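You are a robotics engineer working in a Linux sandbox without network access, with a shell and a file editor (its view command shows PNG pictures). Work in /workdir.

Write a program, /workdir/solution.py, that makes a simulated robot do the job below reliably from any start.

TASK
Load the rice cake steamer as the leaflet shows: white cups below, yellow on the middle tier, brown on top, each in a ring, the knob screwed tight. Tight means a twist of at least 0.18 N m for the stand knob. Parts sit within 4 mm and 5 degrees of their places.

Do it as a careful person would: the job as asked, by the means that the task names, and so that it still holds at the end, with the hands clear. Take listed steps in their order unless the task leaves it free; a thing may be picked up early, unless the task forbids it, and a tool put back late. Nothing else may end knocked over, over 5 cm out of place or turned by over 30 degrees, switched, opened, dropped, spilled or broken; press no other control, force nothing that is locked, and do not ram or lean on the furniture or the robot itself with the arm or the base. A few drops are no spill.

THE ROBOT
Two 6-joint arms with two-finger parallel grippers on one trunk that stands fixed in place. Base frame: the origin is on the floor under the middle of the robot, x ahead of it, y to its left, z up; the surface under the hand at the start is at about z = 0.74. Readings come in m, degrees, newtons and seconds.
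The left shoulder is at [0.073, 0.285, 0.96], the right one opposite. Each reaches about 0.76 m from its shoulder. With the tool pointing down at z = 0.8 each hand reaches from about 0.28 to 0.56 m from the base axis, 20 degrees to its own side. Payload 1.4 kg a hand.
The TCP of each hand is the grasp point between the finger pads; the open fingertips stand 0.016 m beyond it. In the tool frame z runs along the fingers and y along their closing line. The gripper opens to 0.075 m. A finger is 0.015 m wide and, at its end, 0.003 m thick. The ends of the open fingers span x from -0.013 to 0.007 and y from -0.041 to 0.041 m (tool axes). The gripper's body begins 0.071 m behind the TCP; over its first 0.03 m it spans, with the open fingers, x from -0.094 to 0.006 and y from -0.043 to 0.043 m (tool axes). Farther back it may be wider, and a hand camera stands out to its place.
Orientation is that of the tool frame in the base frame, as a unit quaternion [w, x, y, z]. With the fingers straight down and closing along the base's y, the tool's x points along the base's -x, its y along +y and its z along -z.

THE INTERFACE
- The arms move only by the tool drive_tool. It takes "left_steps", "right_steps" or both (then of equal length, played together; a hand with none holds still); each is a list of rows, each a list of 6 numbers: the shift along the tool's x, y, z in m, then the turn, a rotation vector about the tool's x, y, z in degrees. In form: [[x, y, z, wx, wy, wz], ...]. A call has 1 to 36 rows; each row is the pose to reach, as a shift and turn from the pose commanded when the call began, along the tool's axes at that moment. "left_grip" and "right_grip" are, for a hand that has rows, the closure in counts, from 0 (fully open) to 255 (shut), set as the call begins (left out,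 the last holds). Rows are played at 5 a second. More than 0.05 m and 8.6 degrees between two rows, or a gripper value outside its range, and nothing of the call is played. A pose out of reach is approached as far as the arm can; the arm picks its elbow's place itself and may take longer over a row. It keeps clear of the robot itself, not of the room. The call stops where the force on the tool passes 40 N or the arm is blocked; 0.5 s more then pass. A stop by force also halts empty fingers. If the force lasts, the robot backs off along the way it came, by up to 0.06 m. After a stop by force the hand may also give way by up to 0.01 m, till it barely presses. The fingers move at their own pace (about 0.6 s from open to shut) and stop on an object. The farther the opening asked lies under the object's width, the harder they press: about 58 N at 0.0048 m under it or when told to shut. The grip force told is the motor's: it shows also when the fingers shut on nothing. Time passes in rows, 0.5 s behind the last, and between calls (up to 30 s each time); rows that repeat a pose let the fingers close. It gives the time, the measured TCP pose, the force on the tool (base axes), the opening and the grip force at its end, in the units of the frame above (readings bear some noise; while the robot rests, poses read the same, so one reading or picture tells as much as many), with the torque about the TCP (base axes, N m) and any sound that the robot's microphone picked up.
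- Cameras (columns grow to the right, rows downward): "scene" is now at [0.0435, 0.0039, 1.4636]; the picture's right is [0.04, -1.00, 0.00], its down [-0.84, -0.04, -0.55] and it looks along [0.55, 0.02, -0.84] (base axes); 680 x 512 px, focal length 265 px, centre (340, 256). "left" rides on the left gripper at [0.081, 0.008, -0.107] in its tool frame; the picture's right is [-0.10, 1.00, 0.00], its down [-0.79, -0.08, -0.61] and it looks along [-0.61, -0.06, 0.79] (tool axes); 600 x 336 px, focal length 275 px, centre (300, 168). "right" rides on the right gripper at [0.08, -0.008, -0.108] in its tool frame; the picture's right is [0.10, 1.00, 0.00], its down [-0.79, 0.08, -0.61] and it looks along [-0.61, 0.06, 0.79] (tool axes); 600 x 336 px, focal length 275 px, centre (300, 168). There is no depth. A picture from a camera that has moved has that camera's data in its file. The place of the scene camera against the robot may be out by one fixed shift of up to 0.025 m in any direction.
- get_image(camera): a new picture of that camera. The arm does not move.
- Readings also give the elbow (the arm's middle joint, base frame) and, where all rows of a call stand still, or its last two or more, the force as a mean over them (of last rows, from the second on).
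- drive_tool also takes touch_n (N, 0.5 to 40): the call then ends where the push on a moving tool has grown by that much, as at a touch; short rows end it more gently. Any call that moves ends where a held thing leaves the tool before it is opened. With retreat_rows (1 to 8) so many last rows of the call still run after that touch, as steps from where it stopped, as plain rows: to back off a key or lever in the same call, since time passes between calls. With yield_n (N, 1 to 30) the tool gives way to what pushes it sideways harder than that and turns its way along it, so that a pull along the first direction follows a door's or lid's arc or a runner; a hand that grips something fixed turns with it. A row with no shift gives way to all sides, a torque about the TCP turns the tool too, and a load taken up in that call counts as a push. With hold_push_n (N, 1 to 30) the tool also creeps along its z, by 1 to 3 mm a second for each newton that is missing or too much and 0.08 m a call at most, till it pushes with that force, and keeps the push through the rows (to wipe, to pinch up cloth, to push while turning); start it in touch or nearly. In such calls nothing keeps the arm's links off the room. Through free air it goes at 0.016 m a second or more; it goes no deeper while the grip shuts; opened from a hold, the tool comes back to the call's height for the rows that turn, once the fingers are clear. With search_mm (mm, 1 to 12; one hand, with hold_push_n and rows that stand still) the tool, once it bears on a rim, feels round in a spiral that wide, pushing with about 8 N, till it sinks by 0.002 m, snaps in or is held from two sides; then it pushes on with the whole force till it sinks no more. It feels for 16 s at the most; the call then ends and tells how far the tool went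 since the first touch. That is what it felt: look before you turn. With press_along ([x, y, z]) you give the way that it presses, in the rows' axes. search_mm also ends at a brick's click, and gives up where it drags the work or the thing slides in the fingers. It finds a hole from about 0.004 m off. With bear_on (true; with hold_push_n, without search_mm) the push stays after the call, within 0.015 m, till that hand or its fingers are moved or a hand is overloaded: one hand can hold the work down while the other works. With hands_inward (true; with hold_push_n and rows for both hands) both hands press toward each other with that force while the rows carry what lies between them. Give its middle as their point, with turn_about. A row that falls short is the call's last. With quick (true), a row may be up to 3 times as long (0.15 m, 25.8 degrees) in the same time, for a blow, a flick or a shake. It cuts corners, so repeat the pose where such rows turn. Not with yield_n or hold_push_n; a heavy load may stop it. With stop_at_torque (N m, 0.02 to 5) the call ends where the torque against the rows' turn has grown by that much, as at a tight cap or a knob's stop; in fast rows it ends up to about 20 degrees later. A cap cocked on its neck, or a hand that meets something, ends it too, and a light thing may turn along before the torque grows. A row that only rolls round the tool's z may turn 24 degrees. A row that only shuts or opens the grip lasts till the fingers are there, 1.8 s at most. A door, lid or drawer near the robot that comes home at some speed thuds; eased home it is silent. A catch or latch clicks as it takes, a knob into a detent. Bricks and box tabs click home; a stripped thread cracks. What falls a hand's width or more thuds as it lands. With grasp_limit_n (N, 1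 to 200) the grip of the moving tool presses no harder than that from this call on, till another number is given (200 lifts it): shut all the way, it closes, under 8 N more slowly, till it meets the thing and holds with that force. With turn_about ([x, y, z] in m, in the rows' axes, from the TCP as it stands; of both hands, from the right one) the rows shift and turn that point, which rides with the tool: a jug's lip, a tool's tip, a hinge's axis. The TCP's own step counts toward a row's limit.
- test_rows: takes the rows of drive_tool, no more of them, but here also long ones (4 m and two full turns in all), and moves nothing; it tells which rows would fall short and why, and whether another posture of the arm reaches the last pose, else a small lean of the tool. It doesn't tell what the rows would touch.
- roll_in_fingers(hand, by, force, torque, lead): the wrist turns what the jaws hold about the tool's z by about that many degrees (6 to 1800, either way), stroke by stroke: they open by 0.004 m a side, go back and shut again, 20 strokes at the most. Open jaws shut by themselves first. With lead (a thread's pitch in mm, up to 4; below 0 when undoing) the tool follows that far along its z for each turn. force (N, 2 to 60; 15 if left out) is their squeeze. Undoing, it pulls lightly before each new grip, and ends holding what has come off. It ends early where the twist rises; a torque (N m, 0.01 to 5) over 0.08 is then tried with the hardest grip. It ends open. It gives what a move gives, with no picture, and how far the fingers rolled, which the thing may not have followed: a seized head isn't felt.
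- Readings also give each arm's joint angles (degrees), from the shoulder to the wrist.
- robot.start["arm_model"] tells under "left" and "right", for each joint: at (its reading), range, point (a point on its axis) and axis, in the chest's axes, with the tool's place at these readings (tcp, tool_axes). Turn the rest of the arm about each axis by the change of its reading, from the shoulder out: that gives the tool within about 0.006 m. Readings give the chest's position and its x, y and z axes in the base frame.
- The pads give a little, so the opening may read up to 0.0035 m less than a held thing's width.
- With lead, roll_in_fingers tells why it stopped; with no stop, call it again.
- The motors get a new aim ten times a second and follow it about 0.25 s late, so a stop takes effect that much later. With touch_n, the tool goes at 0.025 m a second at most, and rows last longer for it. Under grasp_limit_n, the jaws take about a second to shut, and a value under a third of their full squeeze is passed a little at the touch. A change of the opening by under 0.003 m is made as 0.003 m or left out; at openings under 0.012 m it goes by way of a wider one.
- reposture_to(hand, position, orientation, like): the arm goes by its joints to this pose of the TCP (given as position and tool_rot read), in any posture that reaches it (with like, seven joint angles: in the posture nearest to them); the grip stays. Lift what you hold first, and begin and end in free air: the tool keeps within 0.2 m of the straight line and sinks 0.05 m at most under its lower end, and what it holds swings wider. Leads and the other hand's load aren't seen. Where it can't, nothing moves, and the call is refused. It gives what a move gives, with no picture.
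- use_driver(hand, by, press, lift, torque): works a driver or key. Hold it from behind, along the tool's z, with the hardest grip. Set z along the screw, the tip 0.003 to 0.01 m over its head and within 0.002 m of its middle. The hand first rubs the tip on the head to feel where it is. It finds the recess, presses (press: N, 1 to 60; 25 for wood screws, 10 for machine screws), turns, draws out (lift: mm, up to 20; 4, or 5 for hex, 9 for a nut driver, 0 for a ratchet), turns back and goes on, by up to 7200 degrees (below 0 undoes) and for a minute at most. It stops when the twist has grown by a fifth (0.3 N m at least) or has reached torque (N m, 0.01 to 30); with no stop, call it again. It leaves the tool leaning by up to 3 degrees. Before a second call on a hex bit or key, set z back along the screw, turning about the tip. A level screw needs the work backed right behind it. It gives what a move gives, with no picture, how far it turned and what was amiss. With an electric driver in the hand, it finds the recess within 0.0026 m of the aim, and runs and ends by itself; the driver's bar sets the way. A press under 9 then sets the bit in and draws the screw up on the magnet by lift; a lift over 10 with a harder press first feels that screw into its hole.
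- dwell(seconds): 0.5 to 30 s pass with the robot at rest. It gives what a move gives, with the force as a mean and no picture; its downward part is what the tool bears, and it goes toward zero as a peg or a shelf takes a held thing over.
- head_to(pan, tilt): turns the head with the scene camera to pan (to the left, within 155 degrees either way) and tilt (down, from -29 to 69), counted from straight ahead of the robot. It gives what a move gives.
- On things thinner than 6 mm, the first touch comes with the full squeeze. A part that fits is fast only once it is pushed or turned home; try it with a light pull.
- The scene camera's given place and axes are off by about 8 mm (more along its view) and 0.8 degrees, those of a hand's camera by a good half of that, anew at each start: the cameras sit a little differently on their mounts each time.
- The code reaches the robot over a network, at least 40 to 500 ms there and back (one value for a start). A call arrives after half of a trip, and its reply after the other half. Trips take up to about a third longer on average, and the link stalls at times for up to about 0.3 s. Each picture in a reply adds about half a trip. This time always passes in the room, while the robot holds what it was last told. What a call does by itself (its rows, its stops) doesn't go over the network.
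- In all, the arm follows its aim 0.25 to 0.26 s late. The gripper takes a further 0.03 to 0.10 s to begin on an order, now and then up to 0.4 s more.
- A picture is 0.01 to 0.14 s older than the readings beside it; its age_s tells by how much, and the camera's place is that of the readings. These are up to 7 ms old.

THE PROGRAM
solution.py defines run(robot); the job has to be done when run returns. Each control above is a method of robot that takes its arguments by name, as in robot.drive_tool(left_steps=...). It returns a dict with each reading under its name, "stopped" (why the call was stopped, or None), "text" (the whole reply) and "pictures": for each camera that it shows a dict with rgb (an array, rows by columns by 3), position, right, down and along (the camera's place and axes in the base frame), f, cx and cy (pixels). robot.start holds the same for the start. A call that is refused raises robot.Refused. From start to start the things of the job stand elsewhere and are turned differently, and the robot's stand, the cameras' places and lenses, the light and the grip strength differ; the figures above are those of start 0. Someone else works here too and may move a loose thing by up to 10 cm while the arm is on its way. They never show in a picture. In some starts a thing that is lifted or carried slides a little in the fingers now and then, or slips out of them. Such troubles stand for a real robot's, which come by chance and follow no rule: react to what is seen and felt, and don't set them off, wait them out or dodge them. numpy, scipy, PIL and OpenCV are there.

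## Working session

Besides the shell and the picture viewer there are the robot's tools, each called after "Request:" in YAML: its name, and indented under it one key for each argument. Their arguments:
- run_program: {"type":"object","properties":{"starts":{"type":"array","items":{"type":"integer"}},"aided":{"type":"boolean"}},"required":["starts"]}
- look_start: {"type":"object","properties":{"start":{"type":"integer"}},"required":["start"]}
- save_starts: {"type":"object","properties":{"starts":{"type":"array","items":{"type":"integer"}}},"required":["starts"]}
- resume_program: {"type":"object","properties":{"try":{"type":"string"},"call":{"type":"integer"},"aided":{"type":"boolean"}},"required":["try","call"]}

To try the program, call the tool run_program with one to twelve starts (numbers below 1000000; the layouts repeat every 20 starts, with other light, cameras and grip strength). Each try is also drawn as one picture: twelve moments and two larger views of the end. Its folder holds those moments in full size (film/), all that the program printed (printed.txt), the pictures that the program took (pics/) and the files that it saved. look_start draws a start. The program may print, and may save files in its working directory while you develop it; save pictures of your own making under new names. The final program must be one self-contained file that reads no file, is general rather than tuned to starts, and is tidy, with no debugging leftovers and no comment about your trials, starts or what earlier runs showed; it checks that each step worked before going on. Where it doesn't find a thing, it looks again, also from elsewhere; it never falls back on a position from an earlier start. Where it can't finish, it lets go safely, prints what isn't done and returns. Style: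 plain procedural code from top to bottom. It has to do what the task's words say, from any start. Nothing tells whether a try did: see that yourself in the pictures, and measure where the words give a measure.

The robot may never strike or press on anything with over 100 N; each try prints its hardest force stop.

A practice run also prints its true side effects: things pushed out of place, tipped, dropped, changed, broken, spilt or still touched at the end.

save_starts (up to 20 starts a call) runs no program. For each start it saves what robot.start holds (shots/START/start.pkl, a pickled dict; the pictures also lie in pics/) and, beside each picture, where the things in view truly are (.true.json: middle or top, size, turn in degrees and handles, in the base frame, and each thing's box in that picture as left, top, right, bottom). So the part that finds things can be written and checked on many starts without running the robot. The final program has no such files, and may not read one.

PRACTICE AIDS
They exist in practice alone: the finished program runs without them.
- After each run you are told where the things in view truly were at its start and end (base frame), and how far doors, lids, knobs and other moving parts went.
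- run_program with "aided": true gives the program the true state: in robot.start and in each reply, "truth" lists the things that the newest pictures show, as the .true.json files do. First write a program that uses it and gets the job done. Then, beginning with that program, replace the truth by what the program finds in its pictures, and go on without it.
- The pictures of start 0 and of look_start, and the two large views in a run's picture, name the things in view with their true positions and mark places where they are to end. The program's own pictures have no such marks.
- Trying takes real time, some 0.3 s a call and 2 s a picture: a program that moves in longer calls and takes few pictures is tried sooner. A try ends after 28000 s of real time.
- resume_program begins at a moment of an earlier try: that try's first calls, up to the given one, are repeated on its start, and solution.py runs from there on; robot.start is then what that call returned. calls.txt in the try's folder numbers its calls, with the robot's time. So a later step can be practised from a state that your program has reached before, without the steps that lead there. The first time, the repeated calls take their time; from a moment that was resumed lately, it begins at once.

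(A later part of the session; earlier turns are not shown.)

View /workdir/tmp/a.png

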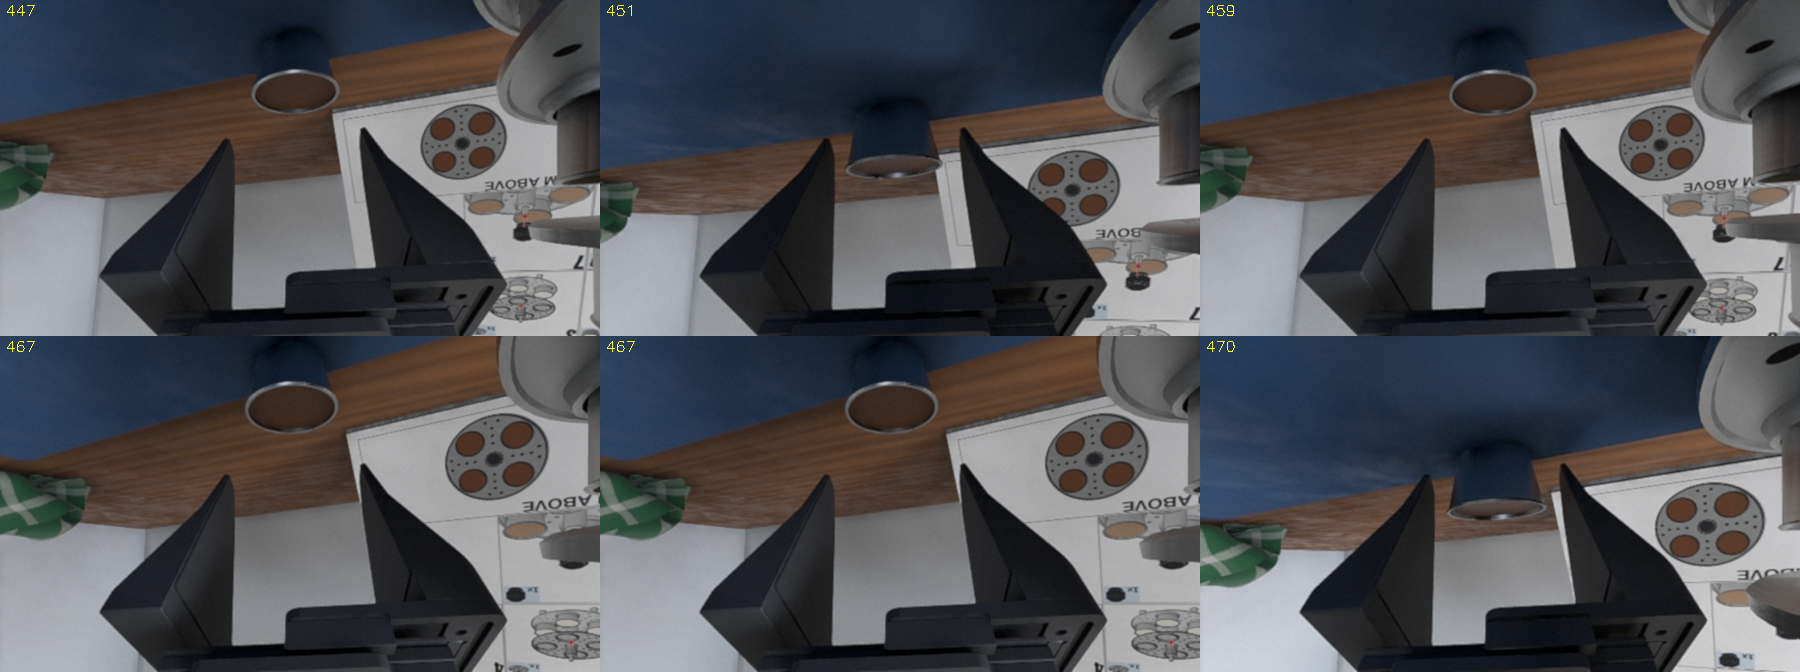

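```bash
cd /workdir; ls parts dev | head -120; wc -l parts/*.py; cat build.sh
```

```text
dev:
cap.py
crops.py
e1.py
e10.py
e11.py
e12.py
e13.py
e14.py
e15.py
e2.py
e3.py
e4.py
e5.py
e6.py
e7.py
e8.py
e9.py
ed.py
explib.py
explore_all.py
fitpat.py
kin.py
kin2.py
layouts.py
mont.py
plot.py
seat.py
sol.py
spy1.py
spy2.py
t1.py
t10.py
t11.py
t12.py
t13.py
t14.py
t15.py
t16.py
t17.py
t18.py
t19.py
t2.py
t20.py
t21.py
t22.py
t23.py
t24.py
t25.py
t26.py
t27.py
t28.py
t29.py
t3.py
t30.py
t31.py
t32.py
t33.py
t34.py
t35.py
t36.py
t37.py
t38.py
t39.py
t4.py
t40.py
t41.py
t42.py
t43.py
t44.py
t45.py
t46.py
t47.py
t48.py
t5.py
t50.py
t51.py
t52.py
t53.py
t54.py
t55.py
t56.py
t57.py
t58.py
t59.py
t6.py
t60.py
t61.py
t62.py
t63.py
t64.py
t65.py
t66.py
t67.py
t68.py
t69.py
t7.py
t8.py
t9.py
tr.py
truthlib.py
u2.py
util.py
vis0.py
wrap.py

parts:
00_head.py
10_kin.py
20_cam.py
25_rims.py
30_space.py
40_move.py
50_calib.py
55_find.py
60_plan.py
70_cups.py
75_tiers.py
80_knob.py
90_run.py
    66 parts/00_head.py
   117 parts/10_kin.py
   194 parts/20_cam.py
   115 parts/25_rims.py
   177 parts/30_space.py
   236 parts/40_move.py
   172 parts/50_calib.py
   290 parts/55_find.py
   115 parts/60_plan.py
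   314 parts/70_cups.py
    96 parts/75_tiers.py
   103 parts/80_knob.py
    32 parts/90_run.py
  2027 total
#!/bin/bash
# build.sh [dev files...] : with arguments, appends the development wrapper
cd /workdir; cat parts/*.py > dev/sol.py
if [ $# -gt 0 ]; then cat dev/sol.py dev/wrap.py "$@" > solution.py; else cp dev/sol.py solution.py; fi
python3 -c "import ast;ast.parse(open('/workdir/solution.py').read())"
```

```bash
cd /workdir; cat parts/00_head.py parts/10_kin.py parts/20_cam.py
```

```text
"""Load the rice cake steamer: white cups, tier, yellow cups, tier, brown cups, knob.

Lengths are in metres and angles in degrees. A pose is [x, y, z, heading, tilt, side]:
at zero angles the fingers point down and the hand's camera is on the robot's side.
"""
import cv2
import numpy as np
from scipy import ndimage
from scipy.optimize import least_squares, minimize
from scipy.spatial.transform import Rotation

# The robot.
HANDS = ("left", "right")
SHOULDER = {"left": np.array([0.06, 0.3, 0.96]), "right": np.array([0.06, -0.3, 0.96])}
UPPER_ARM, FOREARM, WRIST_LINK = 0.264, np.array([0.245, 0.0, 0.06]), 0.074
WRIST_TO_TCP = np.array([0.044, 0.0, 0.1664])
JOINT_LOW = np.array([-140.0, -85.0, 29.0, -86.0, -85.0, -116.0])
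JOINT_HIGH = np.array([140.0, 115.0, 170.0, 86.0, 85.0, 116.0])
JOINT_LAG = np.array([[-0.42, -1.55, -0.95, -0.75, -0.75, -0.65], [0.42, 1.2, 0.63, 0.65, 0.75, 0.7]])
JOINT_SOFTNESS = np.array([0.72, 0.85, 0.85, 4.6, 4.6, 4.6])
JOINT_GIVE = np.array([0.5, 0.06, 0.02, 0.06, 0.14, 0.1])
STRAIGHT_ELBOW, FULL_OPENING = 13.8, 0.075
PARK = {"left": np.array([0.09, 0.51, 0.99, 80.0, 0.0, 0.0]),
        "right": np.array([0.25, -0.37, 0.99, -10.0, 0.0, 0.0])}
POLAR_SCALE = np.array([1, 0.007, 1, 0.002, 0.002, 0.002])
DOWN = np.diag([-1.0, 1.0, -1.0])
UP = np.array([0.0, 0.0, 1.0])

# The parts. A plate's heights count from its upper face.
TABLE_Z, MAT_Z = 0.74, 0.75
PLATE_R, PLATE_THICK, STAND_PLATE_H, TIER_PITCH = 0.0825, 0.003, 0.021, 0.042
SLEEVE_R, SLEEVE_H, POST_R, POST_TOP = 0.011, 0.039, 0.004, 0.909
RING_AT, RING_H = 0.052, 0.005
CUP_R, CUP_H, FOOT_R = 0.024, 0.028, 0.0188
KNOB_R, KNOB_H, KNOB_LEAD_IN, THREAD_PITCH = 0.015, 0.025, 0.0075, 0.00125
HOLES = np.array([[r * np.cos(np.radians(a + 90 * k)), r * np.sin(np.radians(a + 90 * k)), 0.0]
                  for k in range(4)
                  for r, a in ((0.030, 0), (0.044, 0), (0.058, 0), (0.070, 8), (0.070, -8))])
# Outlines: the rim's radius and half width, the side's two ends (radius, depth) and the side's weight.
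OUTLINES = {"cup": (0.0232, 0.0008, (0.0221, 0.007), (0.0193, 0.025), 0.6),
            "knob": (0.01235, 0.0, (0.0145, 0.004), (0.0145, 0.016), 1.15)}
COLOURS = ("white", "yellow", "brown")
# The batters' tints, log(red / green) and log(green / blue), from pale with glare to full.
TINTS = np.linspace([[0.0, 0.04], [0.12, 0.45], [0.27, 0.14]], [[0.12, 0.15], [0.26, 1.2], [0.57, 0.66]], 6)
HEIGHTS, WIDTHS = {"cup": CUP_H, "knob": KNOB_H, "tier": PLATE_THICK}, {"cup": 0.046, "knob": 0.028, "tier": 0.02}
WEIGHTS = {"cup": 0.4, "knob": 0.2, "tier": 3.0}
SURE, FAIR, FAINT = 0.46, 0.38, 0.27
LEANING, FALLEN, SIDE_ON = 12, 45, 0.18

# Gripping.
GRIP_POINT, HOVER = np.array([-0.004, 0.0, 0.0]), 0.045
TILTS, HEADINGS = np.arange(-30, 41, 5.0), np.arange(-135, 136, 7.5)
OPENINGS = {"cup": 0.068, "knob": 0.052, "tier": 0.046}
GRIP_HEIGHTS = {"cup": 0.0, "knob": -0.007, "tier": 0.031}
GRIP_FORCES = {"cup": 8, "knob": 12, "tier": 200}
# Where to feel for the post: most of all along the hand's heading, the way in which its camera judges worst.
PROBES = 0.0028 * np.array([[0, 0, 0], [0, 0, 0], [1, 0, 0], [-1, 0, 0], [0.3, 1, 0], [0.3, -1, 0], [2, 0, 0], [-2, 0, 0]])

# The knob's last twist (N m, as read with the joints' friction in it) and the push that keeps the stand from spinning (N).
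TWIST_AIM, TWIST_ENOUGH, TWIST_PRESS = 0.44, 0.33, 20

# The grid on which the table is mapped.
GRID = 0.002
GRID_X, GRID_Y = np.arange(0.12, 0.9, GRID), np.arange(-0.6, 0.86, GRID)


# ---------------------------------------------------------------- geometry

def turn(axis, angle):
    """Rotations about the x, y or z axis (0, 1, 2)."""
    c, s = np.cos(np.radians(angle)), np.sin(np.radians(angle))
    R = np.zeros(np.shape(angle) + (3, 3))
    i, j = (axis + 1) % 3, (axis + 2) % 3
    R[..., axis, axis] = 1
    R[..., i, i] = R[..., j, j] = c
    R[..., j, i], R[..., i, j] = s, -s
    return R


def from_rotvec(w):
    return cv2.Rodrigues(np.radians(np.asarray(w, float)))[0]


def to_rotvec(R):
    return Rotation.from_matrix(R).as_rotvec(degrees=True)


def wrap(angle, period=360.0):
    return (angle + period / 2) % period - period / 2


def bearing(v):
    return np.degrees(np.arctan2(v[..., 1], v[..., 0]))


def lean(R):
    """The angle between a thing's own axis and the vertical."""
    return float(np.degrees(np.arccos(np.clip(R[2, 2], -1, 1))))


def flat_distance(a, b):
    return float(np.hypot(a[0] - b[0], a[1] - b[1]))


def axes_of(pose):
    return turn(2, pose[..., 3]) @ turn(1, -pose[..., 4]) @ turn(0, pose[..., 5]) @ DOWN


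def pose_of(p, R):
    M = R @ DOWN
    angles = np.stack([np.arctan2(M[..., 1, 0], M[..., 0, 0]), np.arcsin(np.clip(M[..., 2, 0], -1, 1)),
                       np.arctan2(M[..., 2, 1], M[..., 2, 2])], -1)
    return np.concatenate([np.broadcast_to(p, angles.shape), np.degrees(angles)], -1)


def raised(pose, height):
    return pose + np.array([0, 0, height, 0, 0, 0])


def forward(hand, q):
    """The TCP's place and axes at the joint angles q."""
    swing, upper = turn(2, q[..., 0]), turn(1, q[..., 1])
    fore, link = turn(1, q[..., 1] + q[..., 2] - 90), turn(1, q[..., 1] + q[..., 2] + q[..., 3] - 180)
    wrist = np.array([0.02, 0, 0]) + upper @ (UP * UPPER_ARM) + fore @ FOREARM - link @ (UP * WRIST_LINK)
    R = swing @ link @ turn(0, q[..., 4]) @ turn(2, q[..., 5]) @ DOWN
    return SHOULDER[hand] + (swing @ wrist[..., None])[..., 0] + R @ WRIST_TO_TCP, R


def inverse(hand, p, R):
    """The joint angles for a place and axes; out of reach, the elbow comes out straight."""
    wrist = p - R @ WRIST_TO_TCP - SHOULDER[hand]
    swing = bearing(wrist)
    M = turn(2, -swing) @ R @ DOWN
    pitch = np.arctan2(M[..., 0, 2], M[..., 2, 2])
    r = np.hypot(wrist[..., 0], wrist[..., 1]) - 0.02 + WRIST_LINK * np.sin(pitch)
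    z = wrist[..., 2] + WRIST_LINK * np.cos(pitch)
    fore = np.linalg.norm(FOREARM)
    bend = np.arccos(np.clip((r * r + z * z - UPPER_ARM ** 2 - fore ** 2) / (2 * UPPER_ARM * fore), -1, 1))
    shoulder = np.arctan2(r, z) - np.arctan2(fore * np.sin(bend), UPPER_ARM + fore * np.cos(bend))
    elbow = bend + np.arctan2(FOREARM[2], FOREARM[0])
    return np.degrees(np.stack([np.radians(swing), shoulder, elbow, pitch + np.pi - shoulder - elbow,
                                -np.arcsin(np.clip(M[..., 1, 2], -1, 1)),
                                np.arctan2(M[..., 1, 0], M[..., 1, 1])], -1))


def joint_error(errors, q):
    """How far the links stand from what the motors read: fixed offsets and sag under gravity."""
    sag = np.zeros(np.shape(q))
    sag[..., 1] = errors[6] * (np.sin(np.radians(q[..., 1])) - 0.3)
    sag[..., 3] = errors[7] * np.sin(np.radians(q[..., 1] + q[..., 2] + q[..., 3]))
    return errors[:6] + sag


def real_forward(hand, errors, q):
    """As forward, with the joints' errors and the tilt and shift of the arm's foot."""
    p, R = forward(hand, q + joint_error(errors, q))
    foot = from_rotvec([*errors[8:10], 0])
    return SHOULDER[hand] + errors[10:13] + (p - SHOULDER[hand]) @ foot.T, foot @ R


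def true_place(arm, q=None):
    return real_forward(arm["hand"], arm["errors"], arm["q"] if q is None else q)


def true_pose(arm):
    return pose_of(*true_place(arm))


def joints_for(arm, pose):
    """The joint angles that bring the real hand to a pose."""
    hand, errors = arm["hand"], arm["errors"]
    foot = from_rotvec([*errors[8:10], 0])
    q = inverse(hand, SHOULDER[hand] + (pose[..., :3] - SHOULDER[hand] - errors[10:13]) @ foot, foot.T @ axes_of(pose))
    return q - joint_error(errors, q - joint_error(errors, q))


def joint_room(arm, poses):
    """For each pose, the least distance of any joint from its limits, at the motors or at the links."""
    motors, links = [np.minimum(q - JOINT_LOW, JOINT_HIGH - q).min(-1)
                     for q in (joints_for(arm, poses), inverse(arm["hand"], poses[..., :3], axes_of(poses)))]
    return np.minimum(motors, links + 2)


# ---------------------------------------------------------------- pictures

def make_view(picture):
    u, _, vt = np.linalg.svd(np.array([picture["right"], picture["down"], picture["along"]], float).T)
    return {"rgb": picture["rgb"].astype(np.float32), "p": np.array(picture["position"], float), "R": u @ vt,
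            "f": picture["f"], "c": np.array([picture["cx"] - 0.5, picture["cy"] - 0.5])}


def project(view, points):
    q = (np.asarray(points) - view["p"]) @ view["R"]
    return view["f"] * q[..., :2] / np.maximum(q[..., 2:], 1e-3) + view["c"]


def in_picture(view, points, margin):
    pixels = project(view, points)
    return ((pixels > margin) & (pixels < np.array(view["rgb"].shape[1::-1]) - margin)).all(-1)


def onto_plane(view, pixels, point, normal=UP):
    d = (np.asarray(pixels, float) - view["c"]) / view["f"]
    d = np.concatenate([d, np.ones(d.shape[:-1] + (1,))], -1) @ view["R"].T
    return view["p"] + d * (np.dot(point - view["p"], normal) / (d @ normal))[..., None]


def sample(image, pixels):
    """The image at sub-pixel places (rows, columns, 2); zero outside it."""
    pixels = pixels.astype(np.float32)
    return cv2.remap(image, pixels[..., 0], pixels[..., 1], cv2.INTER_LINEAR, borderValue=0)


def warmth(rgb):
    """Red against blue: below zero on the mat, near zero on steel, above it on wood and batter."""
    return np.log((rgb[..., 0] + 6) / (rgb[..., 2] + 6))


def disc(radius):
    return cv2.getStructuringElement(cv2.MORPH_ELLIPSE, (2 * radius + 1, 2 * radius + 1))


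def dark_spots(view, p, R, half):
    """Spots the size of a steam hole on the plane (p, R): their places on it and their pixels."""
    step = 0.0006
    g = np.arange(-half, half, step)
    X, Y = np.meshgrid(g, g)
    grey = sample(view["rgb"].mean(2) + 4, project(view, p + X[..., None] * R[:, 0] + Y[..., None] * R[:, 1]))
    inside = cv2.erode((grey > 0).astype(np.uint8), disc(7), borderValue=0) > 0
    soft = cv2.GaussianBlur(grey, (0, 0), 1.2)
    dip = cv2.GaussianBlur(1 - soft / np.maximum(cv2.morphologyEx(soft, cv2.MORPH_CLOSE, disc(8)), 1), (0, 0), 2)
    peaks = (dip == cv2.dilate(dip, disc(5))) & (dip > 0.08) & inside
    yy, xx = np.mgrid[-9:10, -9:10]
    rr = np.hypot(xx, yy)
    around = (rr > 7) & (rr < 9.5)
    slope = np.linalg.pinv(np.c_[np.ones(around.sum()), xx[around], yy[around]])
    spots = []
    for y, x in np.argwhere(peaks[9:-9, 9:-9]) + 9:
        patch = soft[y - 9:y + 10, x - 9:x + 10]
        k = slope @ patch[around]
        dark = 1 - patch / np.maximum(k[0] + k[1] * xx + k[2] * yy, 1)
        depth = dark[rr < 2.5].mean()
        if depth > 0.1 and np.percentile(dark[around], 92) < 0.5 * depth:
            weight = np.clip(dark - 0.4 * depth, 0, 0.5 * depth) * (rr < 7.5)
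            spots.append(np.array([g[x], g[y]]) + step * np.array([(weight * xx).sum(), (weight * yy).sum()]) / weight.sum())
    spots = np.array(spots).reshape(-1, 2)
    return spots, project(view, p + spots @ R[:, :2].T)


def pixel_slopes(view, p, R, points):
    """The pixels of a thing's points, and how they change with its shift and turn (radians)."""
    arms = points @ R.T
    q = (arms + p - view["p"]) @ view["R"]
    D = np.zeros((len(points), 2, 3))
    D[:, 0, 0] = D[:, 1, 1] = 1
    D[:, :, 2] = -q[:, :2] / q[:, 2:]
    D = (D * (view["f"] / q[:, 2])[:, None, None]) @ view["R"].T
    return view["f"] * q[:, :2] / q[:, 2:] + view["c"], np.concatenate([D, np.cross(arms[:, None, :], D)], 2)


def belief_rows(p, R, belief):
    """Least-squares rows that hold a thing near the place and axis that it is believed to have."""
    axis, spread, tilt = R[:, 2], np.broadcast_to(belief["spread"], 3), np.radians(belief["tilt"])
    rows = np.zeros((6, 6))
    rows[:3, :3] = np.diag(1 / spread)
    rows[3:, 3:] = (np.eye(3) - np.outer(axis, axis)) / tilt + np.outer(axis, axis)
    return rows, np.r_[(belief["p"] - p) / spread, np.cross(axis, belief["R"][:, 2]) / tilt]


def fit_holes(view, spots, pairs, p, R, belief):
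    """The plate's pose, and its covariance, from pairs {hole: spot}."""
    noise = 0.2
    for step in range(6):
        pixels, slopes = pixel_slopes(view, p, R, HOLES[list(pairs)])
        miss = (spots[list(pairs.values())] - pixels) / noise
        weight = 1 / np.sqrt(1 + (miss ** 2).sum(1) / 4 * (step > 2))
        rows, rest = belief_rows(p, R, belief)
        A = np.vstack([(slopes * weight[:, None, None]).reshape(-1, 6) / noise, rows])
        cov = np.linalg.inv(A.T @ A)
        change = cov @ A.T @ np.r_[(miss * weight[:, None]).ravel(), rest]
        p, R = p + change[:3], from_rotvec(np.degrees(change[3:])) @ R
    return p, R, cov


def grow_match(view, spots, pairs, p, R, belief):
    """Add holes to a match, those first whose pixels are best foretold."""
    for _ in range(8):
        p, R, cov = fit_holes(view, spots, pairs, p, R, belief)
        pixels, slopes = pixel_slopes(view, p, R, HOLES)
        doubt = slopes @ cov @ slopes.transpose(0, 2, 1) + 0.09 * np.eye(2)
        miss = spots[None] - pixels[:, None]
        far = np.einsum("hsi,hij,hsj->hs", miss, np.linalg.inv(doubt), miss)
        fitting = [h for h in np.argsort(np.linalg.det(doubt)) if far[h].min() < 12]
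        fresh = [h for h in fitting if h not in pairs][:max(2, len(pairs) // 2)]
        grown = {h: int(far[h].argmin()) for h in fitting if h in pairs or h in fresh}
        if grown == pairs:
            break
        pairs = grown
        if len(pairs) < 3:
            break
    return pairs, p, R, cov


def find_plate(view, p, R=np.eye(3), reach=0.05, spread=0.03, tilt=5.0, least=7):
    """The pose of a plate within reach of p, from the pattern of its steam holes, or None."""
    belief = {"p": p, "R": R, "spread": spread, "tilt": tilt}
    places, spots = dark_spots(view, p, R, 0.08 + reach)
    if len(places) < least:
        return None
    at, holes = places @ [1, 1j], HOLES[:, :2] @ [1, 1j]
    guesses = []
    for h, k in ((0, 1), (1, 2), (0, 2), (2, 3), (2, 4), (3, 4), (0, 5)):
        scale = (at[None] - at[:, None]) / (holes[k] - holes[h])
        middle = at[:, None] - scale * holes[h]
        for a, b in np.argwhere((abs(abs(scale) - 1) < 0.06 + tilt / 20) & (abs(middle) < reach)):
            miss = abs(middle[a, b] + scale[a, b] * holes[:, None] - at[None]).min(1)
            guesses.append((-np.exp(-miss / 0.003).sum(), {h: a, k: b}, middle[a, b], np.angle(scale[a, b], deg=True)))
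    best = ({},)
    for _, pairs, middle, yaw in sorted(guesses, key=lambda guess: guess[0])[:12]:
        match = grow_match(view, spots, pairs, p + R[:, :2] @ [middle.real, middle.imag], R @ turn(2, yaw), belief)
        best = max(best, match, key=lambda m: len(m[0]))
        if len(best[0]) >= 10:
            break
    if len(best[0]) < min(least, 5):
        return None
    places, spots = dark_spots(view, best[1], best[2], 0.082)
    gaps = np.linalg.norm(HOLES[:, None, :2] - places[None], axis=2)
    pairs = {h: int(gaps[h].argmin()) for h in range(len(HOLES)) if len(places) and gaps[h].min() < 0.001}
    if len(pairs) < 3:
        return None
    pairs, p, found, cov = grow_match(view, spots, pairs, best[1], best[2], belief)
    if len(pairs) < least:
        return None
    quarter = 90 * np.round(bearing((R.T @ found)[:, 0]) / 90)
    return {"p": p, "R": found @ turn(2, -quarter), "cov": cov, "holes": len(pairs)}


def few_holes(view, plate):
    """The small shift of a plate on which two or more of its steam holes agree, or None."""
    gaps = (dark_spots(view, plate["p"], plate["R"], 0.085)[0][:, None] - HOLES[:, :2]).reshape(-1, 2)
    gaps = gaps[np.linalg.norm(gaps, axis=1) < 0.004]
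    agreeing = max((gaps[np.linalg.norm(gaps - gap, axis=1) < 0.0015] for gap in gaps), key=len, default=[])
    return agreeing.mean(0) if len(agreeing) >= 2 else None


def finger_outline():
    """Points on the open fingers' outline in tool axes, with the picture's side that is outside."""
    z = np.linspace(-0.024, 0.013, 20)
    back = np.c_[np.interp(z, [-0.024, 0, 0.01, 0.014], [-0.033, -0.018, -0.0098, -0.0062]), np.full(20, 0.0375), z]
    z = np.linspace(-0.044, 0.013, 20)
    front = np.c_[np.full(20, 0.0065), np.interp(z, [-0.045, -0.012, 0.004, 0.016], [0.0587, 0.0447, 0.0417, 0.0396]), z]
    one = np.vstack([back, front, np.tile([0.0055, 0.0388, 0.016], (5, 1))])
    outward = np.repeat([[-1.0, 0.0], [1.0, 0.0], [0.0, -1.0]], [20, 20, 5], axis=0)
    return np.vstack([one, one * [1, -1, 1]]), np.vstack([outward, outward * [-1, 1]])


def find_mount(arm, views):
    """Where the hand's camera really sits on its mount, from the fingers' outline in its pictures."""
    image = cv2.GaussianBlur(np.mean([np.log(v["rgb"].mean(2) + 20) for v in views], 0), (0, 0), 0.6)
    points, outward = finger_outline()
    place, axes = arm["told_mount"]

    def contrast(shifts, twist, gap):
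        view = dict(views[0], p=place, R=from_rotvec(twist) @ axes)
        pixels = project(view, points - shifts[:, None])
        step = sample(image, pixels + gap * outward) - sample(image, pixels - gap * outward)
        return np.tanh(step / 0.6).mean(1)

    across, along = np.arange(-0.012, 0.0125, 0.001), np.arange(-0.024, 0.025, 0.002)
    shifts = np.stack(np.meshgrid(across, across, along), -1).reshape(-1, 3) @ axes.T
    start = shifts[contrast(shifts, np.zeros(3), 2.0).argmax()]
    fit = minimize(lambda x: 0.002 * (x[3:] ** 2).sum() - contrast(x[None, :3] / 1000, x[3:], 0.9)[0],
                   np.r_[start * 1000, 0, 0, 0], method="Nelder-Mead",
                   options={"initial_simplex": np.r_[start * 1000, 0, 0, 0] + np.vstack([np.zeros(6), np.diag([1, 1, 1, .3, .3, .3])])})
    return np.r_[fit.x[:3] / 1000, fit.x[3:]], -fit.fun
```

```bash
cd /workdir; cat parts/25_rims.py parts/30_space.py
```

```text
def edge_fields(view):
    """The picture's sharp colour edges as doubled-angle vectors, weak ones raised: as they are, and softened."""
    if "edges" not in view:
        fine, broad = [[cv2.Scharr(cv2.GaussianBlur(np.sqrt(view["rgb"] / view["rgb"].mean() + 0.05), (0, 0), blur),
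                                   cv2.CV_32F, i, 1 - i, scale=1 / 32) for i in (1, 0)] for blur in (0.5, 2.5)]
        size, broad_size = [np.sqrt((gx * gx + gy * gy).sum(2)) + 1e-6 for gx, gy in (fine, broad)]
        sharp = np.maximum(size - 0.8 * broad_size, 0)
        sharp /= np.hypot(cv2.dilate(sharp, disc(1)), 0.025)
        gx, gy = fine
        field = np.dstack([(gx * gx - gy * gy).sum(2), 2 * (gx * gy).sum(2)]) * (sharp / size ** 2)[..., None]
        view["edges"] = field, 1.5 * cv2.GaussianBlur(field, (0, 0), 1.8)
    return view["edges"]


def edge_marks(view, point, along, half, soft):
    """How well the picture shows lines of some half width at points (camera axes) that run along given ways.

    Gives a mark for each point and the length that its way has in the picture.
    """
    depth = np.maximum(point[2], 0.02)
    u, v = point[:2] / depth
    nx, ny = along[1] - v * along[2], u * along[2] - along[0]
    length = np.hypot(nx, ny) + 1e-9
    nx, ny, half = nx / length, ny / length, np.maximum(view["f"] * half / depth, 0.5)
    u, v = view["f"] * u + view["c"][0], view["f"] * v + view["c"][1]
    edge = sum(sample(edge_fields(view)[int(soft)], np.dstack([u + side * half * nx, v + side * half * ny])) for side in (-1, 1))
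    return (edge[..., 0] * (nx * nx - ny * ny) + edge[..., 1] * 2 * nx * ny) / 2, length


def rim_frames(view, centres, axes):
    """Round things in the camera's axes: their centres and axes, the radius across the view and the one that points away."""
    c = ((centres - view["p"]) @ view["R"]).astype(np.float32)
    n = np.broadcast_to(axes @ view["R"], c.shape).astype(np.float32)
    a = np.cross(c + np.float32([1e-4, 0, 0]), n)
    a /= np.linalg.norm(a, axis=1)[:, None]
    return [x.T[..., None] for x in (c, n, a, np.cross(n, a))]


def outline_marks(view, kind, centres, axes, soft=False, spokes=48):
    """How well the picture shows a cup or the knob with its top at each of these centres: its rim and its sides."""
    if kind == "whole":
        return whole_marks(view, centres, axes, soft, spokes // 2)
    radius, half, (upper, first), (lower, last), weight = OUTLINES[kind]
    c, n, a, b = rim_frames(view, centres, axes)
    width = np.clip(-(n * c).sum(0) / np.linalg.norm(c, axis=0), 0.1, 1)
    angle = (np.arange(spokes, dtype=np.float32) + 0.5) * 2 * np.pi / spokes
    angle = np.arctan2(np.sqrt(width) * np.sin(angle), np.cos(angle))
    cos, sin = np.cos(angle), np.sin(angle)
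    rim = edge_marks(view, c + radius * (cos * a + sin * b), cos * b - sin * a, half, soft)[0].mean(1)
    side, down = np.repeat(np.float32([-1, 1]), 5), np.tile(np.linspace(0, 1, 5, dtype=np.float32), 2)
    slant = side * a * (lower - upper) - n * (last - first)
    wall = edge_marks(view, c + side * a * upper - n * first + down * slant, slant, 0, soft)[0].mean(1)
    return rim + np.clip(weight - width[:, 0], 0, 0.35) * (wall - rim)


def whole_parts(view, centres, axes, soft, spokes):
    """Marks and lengths along all that is in sight of a cup's rim, its foot and its two sides."""
    c, n, a, b = rim_frames(view, centres, axes)
    away, share = (n * c).sum(0), (np.arange(spokes, dtype=np.float32) + 0.5) / spokes
    limb = np.arccos(np.clip((away * (CUP_R - FOOT_R) / CUP_H - CUP_R) / ((b * c).sum(0) + 1e-6), -1, 1))
    parts = []
    for radius, depth, hidden in ((CUP_R - 0.0004, 0, limb * (away > 0)), (FOOT_R, CUP_H, limb * (away < CUP_H))):
        angle = hidden + 2 * (np.pi - hidden) * share
        parts.append(edge_marks(view, c - depth * n + radius * (np.cos(angle) * b + np.sin(angle) * a),
                                radius * 2 * (np.pi - hidden) * (np.cos(angle) * a - np.sin(angle) * b), 0, soft))
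    for side in (-1, 1):
        out = np.cos(limb) * b + side * np.sin(limb) * a
        slant = out * (FOOT_R - CUP_R + 0.001) - n * CUP_H
        parts.append(edge_marks(view, c + out * (CUP_R - 0.001) + share * slant, 1.5 * slant * np.sin(limb), 0, soft))
    return np.array(parts).transpose(1, 0, 2, 3)


def whole_marks(view, centres, axes, soft, spokes):
    """How well the picture shows the whole outline of a cup in each of these poses."""
    marks, lengths = whole_parts(view, centres, axes, soft, spokes)
    return np.minimum((marks * lengths).sum((0, 2)) / lengths.sum((0, 2)), marks[0].mean(1) + 0.08)


def axes_along(axis):
    """The axes of a thing that leans so that its own vertical is this axis."""
    pivot = np.cross(UP, axis)
    return from_rotvec(pivot / (np.linalg.norm(pivot) + 1e-12) * np.degrees(np.arccos(np.clip(axis[2], -1, 1))))


def facing(view, centres, axes):
    """How squarely things turn their tops to the camera: 1 from straight above, 0 from the side."""
    sight = view["p"] - centres
    return (sight * axes).sum(-1) / np.linalg.norm(sight, axis=-1)


def shows_batter(view, p, R):
    """Whether a cup in this pose stands, and lets the camera look into it."""
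    return lean(R) <= FALLEN and facing(view, p, R[:, 2]) > SIDE_ON


def fit_outline(view, kind, p, R, spread, tilt, whole=False):
    """The pose of a cup or the knob near a believed one that best fits the picture, with its mark."""
    rng, scale = np.random.default_rng(0), np.r_[np.broadcast_to(spread, 3), [np.radians(tilt)] * 2]
    outline = "whole" if whole or kind == "cup" and not shows_batter(view, p, R) else kind

    def poses(x):
        axes = R[:, 2] + (x * scale)[:, 3:] @ R[:, :2].T
        return p + (x * scale)[:, :3], axes / np.linalg.norm(axes, axis=1)[:, None]

    x = rng.normal(size=(3000, 5)) * rng.choice([0.3, 1.0], (3000, 1))
    for step in range(22):
        soft = step < 3 and np.linalg.norm(p - view["p"]) < 0.5
        doubt = 0.012 * np.log1p(6 * x ** 2).sum(1) + 0.05 * np.maximum(abs(x) - 2.5, 0).sum(1)
        x = x[np.argsort(doubt - outline_marks(view, outline, *poses(x), soft))[:80 - 3 * step]]
        a, b, c = x[rng.integers(len(x), size=(3, 350))]
        x = np.vstack([x, a + rng.uniform(0.1, 0.7, (350, 1)) * (b - c) + 0.2 * 0.85 ** step * rng.normal(size=a.shape)])
    centres, axes = poses(x[:1])
    return {"kind": kind, "p": centres[0], "R": axes_along(axes[0]), "mark": outline_marks(view, outline, centres, axes)[0]}


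# ---------------------------------------------------------------- free space

def hand_points(hand, opening):
    """Points on the surface of the fingers, gripper and camera, in tool axes."""
    half, points = opening / 2, []
    for z in np.linspace(0.016, -0.056, 10):
        back = np.interp(z, [-0.06, -0.02, 0, 0.016], [-0.075, -0.033, -0.019, -0.011])
        thick = np.interp(z, [-0.06, -0.045, -0.012, 0.016], [0.024, 0.021, 0.007, 0.003])
        points += [(x, s * (half + thick), z) for s in (-1, 1) for x in np.linspace(back, 0.007, int((0.007 - back) / 0.01) + 2)]
        points += [(x, s * half, z) for s in (-1, 1) for x in (back, 0.007)]
    for z, wide, step in ((-0.062, max(half + 0.024, 0.05), 0.01), (-0.08, 0.05, 0.02), (-0.1, 0.05, 0.02)):
        xs, ys = np.linspace(-0.094, 0.007, int(0.1 / step) + 1), np.linspace(-wide, wide, int(0.1 / step) + 1)
        points += [(x, y, z) for x in xs for y in ys if z > -0.07 or x in xs[[0, -1]] or abs(y) == wide]
    points += [(-0.044 + 0.032 * np.cos(a), 0.032 * np.sin(a), z)
               for a in np.linspace(0, 2 * np.pi, 10, endpoint=False) for z in (-0.125, -0.15)]
    side = 0.008 if hand == "left" else -0.008
    cube = np.stack(np.meshgrid(*[[-0.017, 0, 0.017]] * 3), -1).reshape(-1, 3) @ turn(1, -37.6).T
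    bracket = [(x, side * x / 0.08 + y, -0.115 - 0.2 * (0.08 - x)) for x in np.arange(-0.01, 0.08, 0.012) for y in (-0.007, 0.007)]
    return np.vstack([points, cube + [0.088, side, -0.116], bracket])


def circle(radius, z, count):
    a = np.linspace(0, 2 * np.pi, count, endpoint=False)
    return np.c_[radius * np.cos(a), radius * np.sin(a), np.full(count, z)]


def body_points(arm, opening=None):
    """The hand's points and those of what it holds."""
    points = hand_points(arm["hand"], arm["opening"] if opening is None else opening)
    held = arm["held"]
    if held is None:
        return points
    shape = {"cup": np.vstack([circle(CUP_R, 0, 12), circle(0.019, -CUP_H, 12)]),
             "knob": np.vstack([circle(KNOB_R, 0, 8), circle(0.01, -KNOB_H, 8)]),
             "tier": np.vstack([circle(r, -PLATE_THICK, int(r * 450)) for r in np.linspace(0.006, PLATE_R, 7)])}[held["kind"]]
    return np.vstack([points, held["p"] + shape @ held["R"].T])


def ring_place(job, ring):
    return job["top"]["p"] + job["top"]["R"] @ turn(2, 45 + 90 * ring) @ [RING_AT, 0, 0]


def from_front(job, points):
    """How far points lie behind the mat's front edge, which is close to the table's."""
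    way, edge = job["front"]
    return ((points[..., 0] + 1j * points[..., 1]) / way).real - edge


def middle_of(thing):
    return thing["p"] - HEIGHTS[thing["kind"]] / 2 * thing["R"][:, 2]


def obstacles(job, skip=None):
    """What stands on the table, as upright cylinders (x, y, radius, top)."""
    plate = job["top"]["p"]
    found = [(*plate[:2], PLATE_R, plate[2] + RING_H), (*plate[:2], SLEEVE_R, plate[2] + SLEEVE_H),
             (*plate[:2], POST_R, POST_TOP)]
    found += [(*ring_place(job, ring)[:2], CUP_R, plate[2] + CUP_H) for ring in job["filled"]]
    for thing in job["things"]:
        (x, y, z), slope = middle_of(thing), np.sin(np.radians(lean(thing["R"])))
        top = z + abs(thing["p"][2] - z)
        if thing["kind"] == "tier":
            found.append((x, y, PLATE_R, top + RING_H + PLATE_R * slope))
        if thing is not skip:
            found.append({"cup": (x, y, CUP_R + 0.004 * slope, top + CUP_R * slope),
                          "knob": (x, y, KNOB_R, top), "tier": (x, y, SLEEVE_R, top + SLEEVE_H)}[thing["kind"]])
    return np.array(found + job["clutter"])


def clearance(job, arm, poses, points, cylinders):
    """For each pose, the least gap between the given points (or the wrist's motor) and the room."""
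    R = axes_of(poses)
    q = inverse(arm["hand"], poses[:, :3], R)
    link = turn(2, q[:, 0]) @ turn(1, q[:, 1] + q[:, 2] + q[:, 3] - 180)
    motor = np.array([(x, y, z) for x in (0.04, 0.06, 0.085) for y, z in ((-0.03, 0), (-0.02, -0.025), (0, -0.033), (0.02, -0.025), (0.03, 0))])
    cloud = np.concatenate([points @ R.transpose(0, 2, 1),
                            motor @ link.transpose(0, 2, 1) - (R @ WRIST_TO_TCP)[:, None]], 1) + poses[:, None, :3]
    x, y, z = cloud.astype(np.float32).transpose(2, 0, 1)
    back = job["back"][np.clip((y - GRID_Y[0]) / GRID, 0, len(GRID_Y) - 1).astype(int)]
    gap = np.minimum.reduce([z - MAT_Z + 0.006, np.maximum(x - 0.17, z - 0.865), y - job["wall"],
                             0.866 * (back - x) + 0.5 * (z - TABLE_Z)]).min(1)
    for cx, cy, radius, top in cylinders:
        near = np.hypot(poses[:, 0] - cx, poses[:, 1] - cy) < radius + 0.22
        near &= z.min(1) < top + 0.04
        if near.any():
            out, over = np.hypot(x[near] - cx, y[near] - cy) - radius, z[near] - top
            apart = np.where((out > 0) & (over > 0), np.hypot(out, over), np.maximum(out, over))
            gap[near] = np.minimum(gap[near], apart.min(1))
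    return np.minimum(gap, 0.04)


def to_polar(hand, pose):
    offset = pose[:3] - SHOULDER[hand]
    return np.array([np.hypot(*offset[:2]), bearing(offset), pose[2], wrap(pose[3] - bearing(offset)), pose[4], pose[5]])


def from_polar(hand, polar):
    r, a = polar[..., 0], np.radians(polar[..., 1])
    return np.stack([SHOULDER[hand][0] + r * np.cos(a), SHOULDER[hand][1] + r * np.sin(a), polar[..., 2],
                     polar[..., 1] + polar[..., 3], polar[..., 4], polar[..., 5]], -1)


def leg_length(a, b):
    """The way between two polar poses, with a turn of 7 degrees counted as 0.04 m."""
    d = b - a
    shift = np.linalg.norm([d[0], np.radians(d[1]) * max(a[0], b[0]), d[2]])
    return max(shift, np.linalg.norm([d[1] + d[3], d[4], d[5]]) * 0.04 / 7)


def grow_route(start, end, low, high, free_share, rng):
    """Grow two random trees, from the start and from the end, till they meet; give the corners between, or None."""
    trees = [([start], [None]), ([end], [None])]
    for step in range(700):
        nodes = trees[step % 2][0]
        target = rng.uniform(low, high)
        if rng.random() < 0.5:
            target = np.clip(nodes[rng.integers(len(nodes))] + rng.normal(size=6) * 0.04 / POLAR_SCALE * (rng.random(6) < 0.5), low, high)
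        for joining, (nodes, parents) in enumerate((trees[step % 2], trees[1 - step % 2])):
            near = np.linalg.norm((nodes - target) * POLAR_SCALE, axis=1).argmin()
            share = free_share(nodes[near], target)
            if share < 0.1:
                break
            target = nodes[near] + (1 if share == 1 else 0.7 * share) * (target - nodes[near])
            nodes.append(target)
            parents.append(near)
            if joining and share == 1:
                halves = [[len(nodes) - 1] for nodes, _ in trees]
                for half, (_, parents) in zip(halves, trees):
                    while half[-1]:
                        half.append(parents[half[-1]])
                return [trees[0][0][i] for i in halves[0][::-1]] + [trees[1][0][i] for i in halves[1][1:]]
    return None


def shorten(route, free_share, rng):
    """Drop corners from a route, and pull the others toward the line between their neighbours."""
    for _ in range(5):
        i = 0
        while i < len(route) - 2:
            reach = next((j for j in range(len(route) - 1, i + 1, -1) if free_share(route[i], route[j]) == 1), i + 1)
            route, i = route[:i + 1] + route[reach:], i + 1
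        for i in list(range(1, len(route) - 1)) * 5:
            between = route[i - 1] + rng.uniform(0.2, 0.8) * (route[i + 1] - route[i - 1])
            corner = route[i] + rng.uniform(0.2, 1) * (between - route[i]) * (rng.random(6) < 0.5)
            if free_share(route[i - 1], corner) == free_share(corner, route[i + 1]) == 1:
                route[i] = corner
    return route


def plan_route(job, arm, goal):
    """The corners (polar poses) of a short route that keeps clear of everything, and a load well over the table; or None."""
    hand, points, cylinders = arm["hand"], body_points(arm), obstacles(job)
    start, end = to_polar(hand, true_pose(arm)), to_polar(hand, goal)
    ends = from_polar(hand, np.array([start, end]))
    end_gaps, end_room = clearance(job, arm, ends, points, cylinders), joint_room(arm, ends)

    def free_share(a, b):
        poses = from_polar(hand, np.linspace(a, b, int(np.linalg.norm((b - a) * POLAR_SCALE) / 0.01) + 2)[1:])
        away = np.linalg.norm(poses[:, None, :3] - ends[:, :3], axis=2) + 0.001 * abs(wrap(poses[:, None, 3] - ends[:, 3]))
        needed = np.minimum((np.minimum(end_gaps - 0.002, 0.01) + 10 * margin * np.maximum(away - 0.03, 0)).min(1), margin)
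        free = joint_room(arm, poses) > np.minimum((end_room - 0.5 + 20 * away).min(1), 1)
        if arm["held"] is not None:
            free &= from_front(job, poses) > np.minimum((from_front(job, ends) - 0.015 + 0.3 * np.minimum(away, 0.2)).min(1), inward)
        free &= clearance(job, arm, poses, points, cylinders) >= needed
        return 1 if free.all() else free.argmin() / len(free)

    slant = 15 * (arm["held"] is None)
    low = np.minimum(np.minimum(start, end) - [0.12, 20, 0.01, 45, slant, 0], [0.3, 180, 2, 180, 90, 90])
    high = np.maximum(np.maximum(start, end) + [0.03, 20, 0.05, 45, slant, 0], [0, -180, 1.0, -180, -90, -90])
    rng = np.random.default_rng(int(arm["reply"]["time_s"] * 10))
    for margin, inward in ((0.022, 0.1), (0.015, 0.07), (0.015, 0.03), (0.009, -1)):
        route = [start, end] if free_share(start, end) == 1 else grow_route(start, end, np.maximum(low, [0.2] + [-180] * 5), high, free_share, rng)
        if route is not None:
            return shorten(route, free_share, rng)
    return None
```

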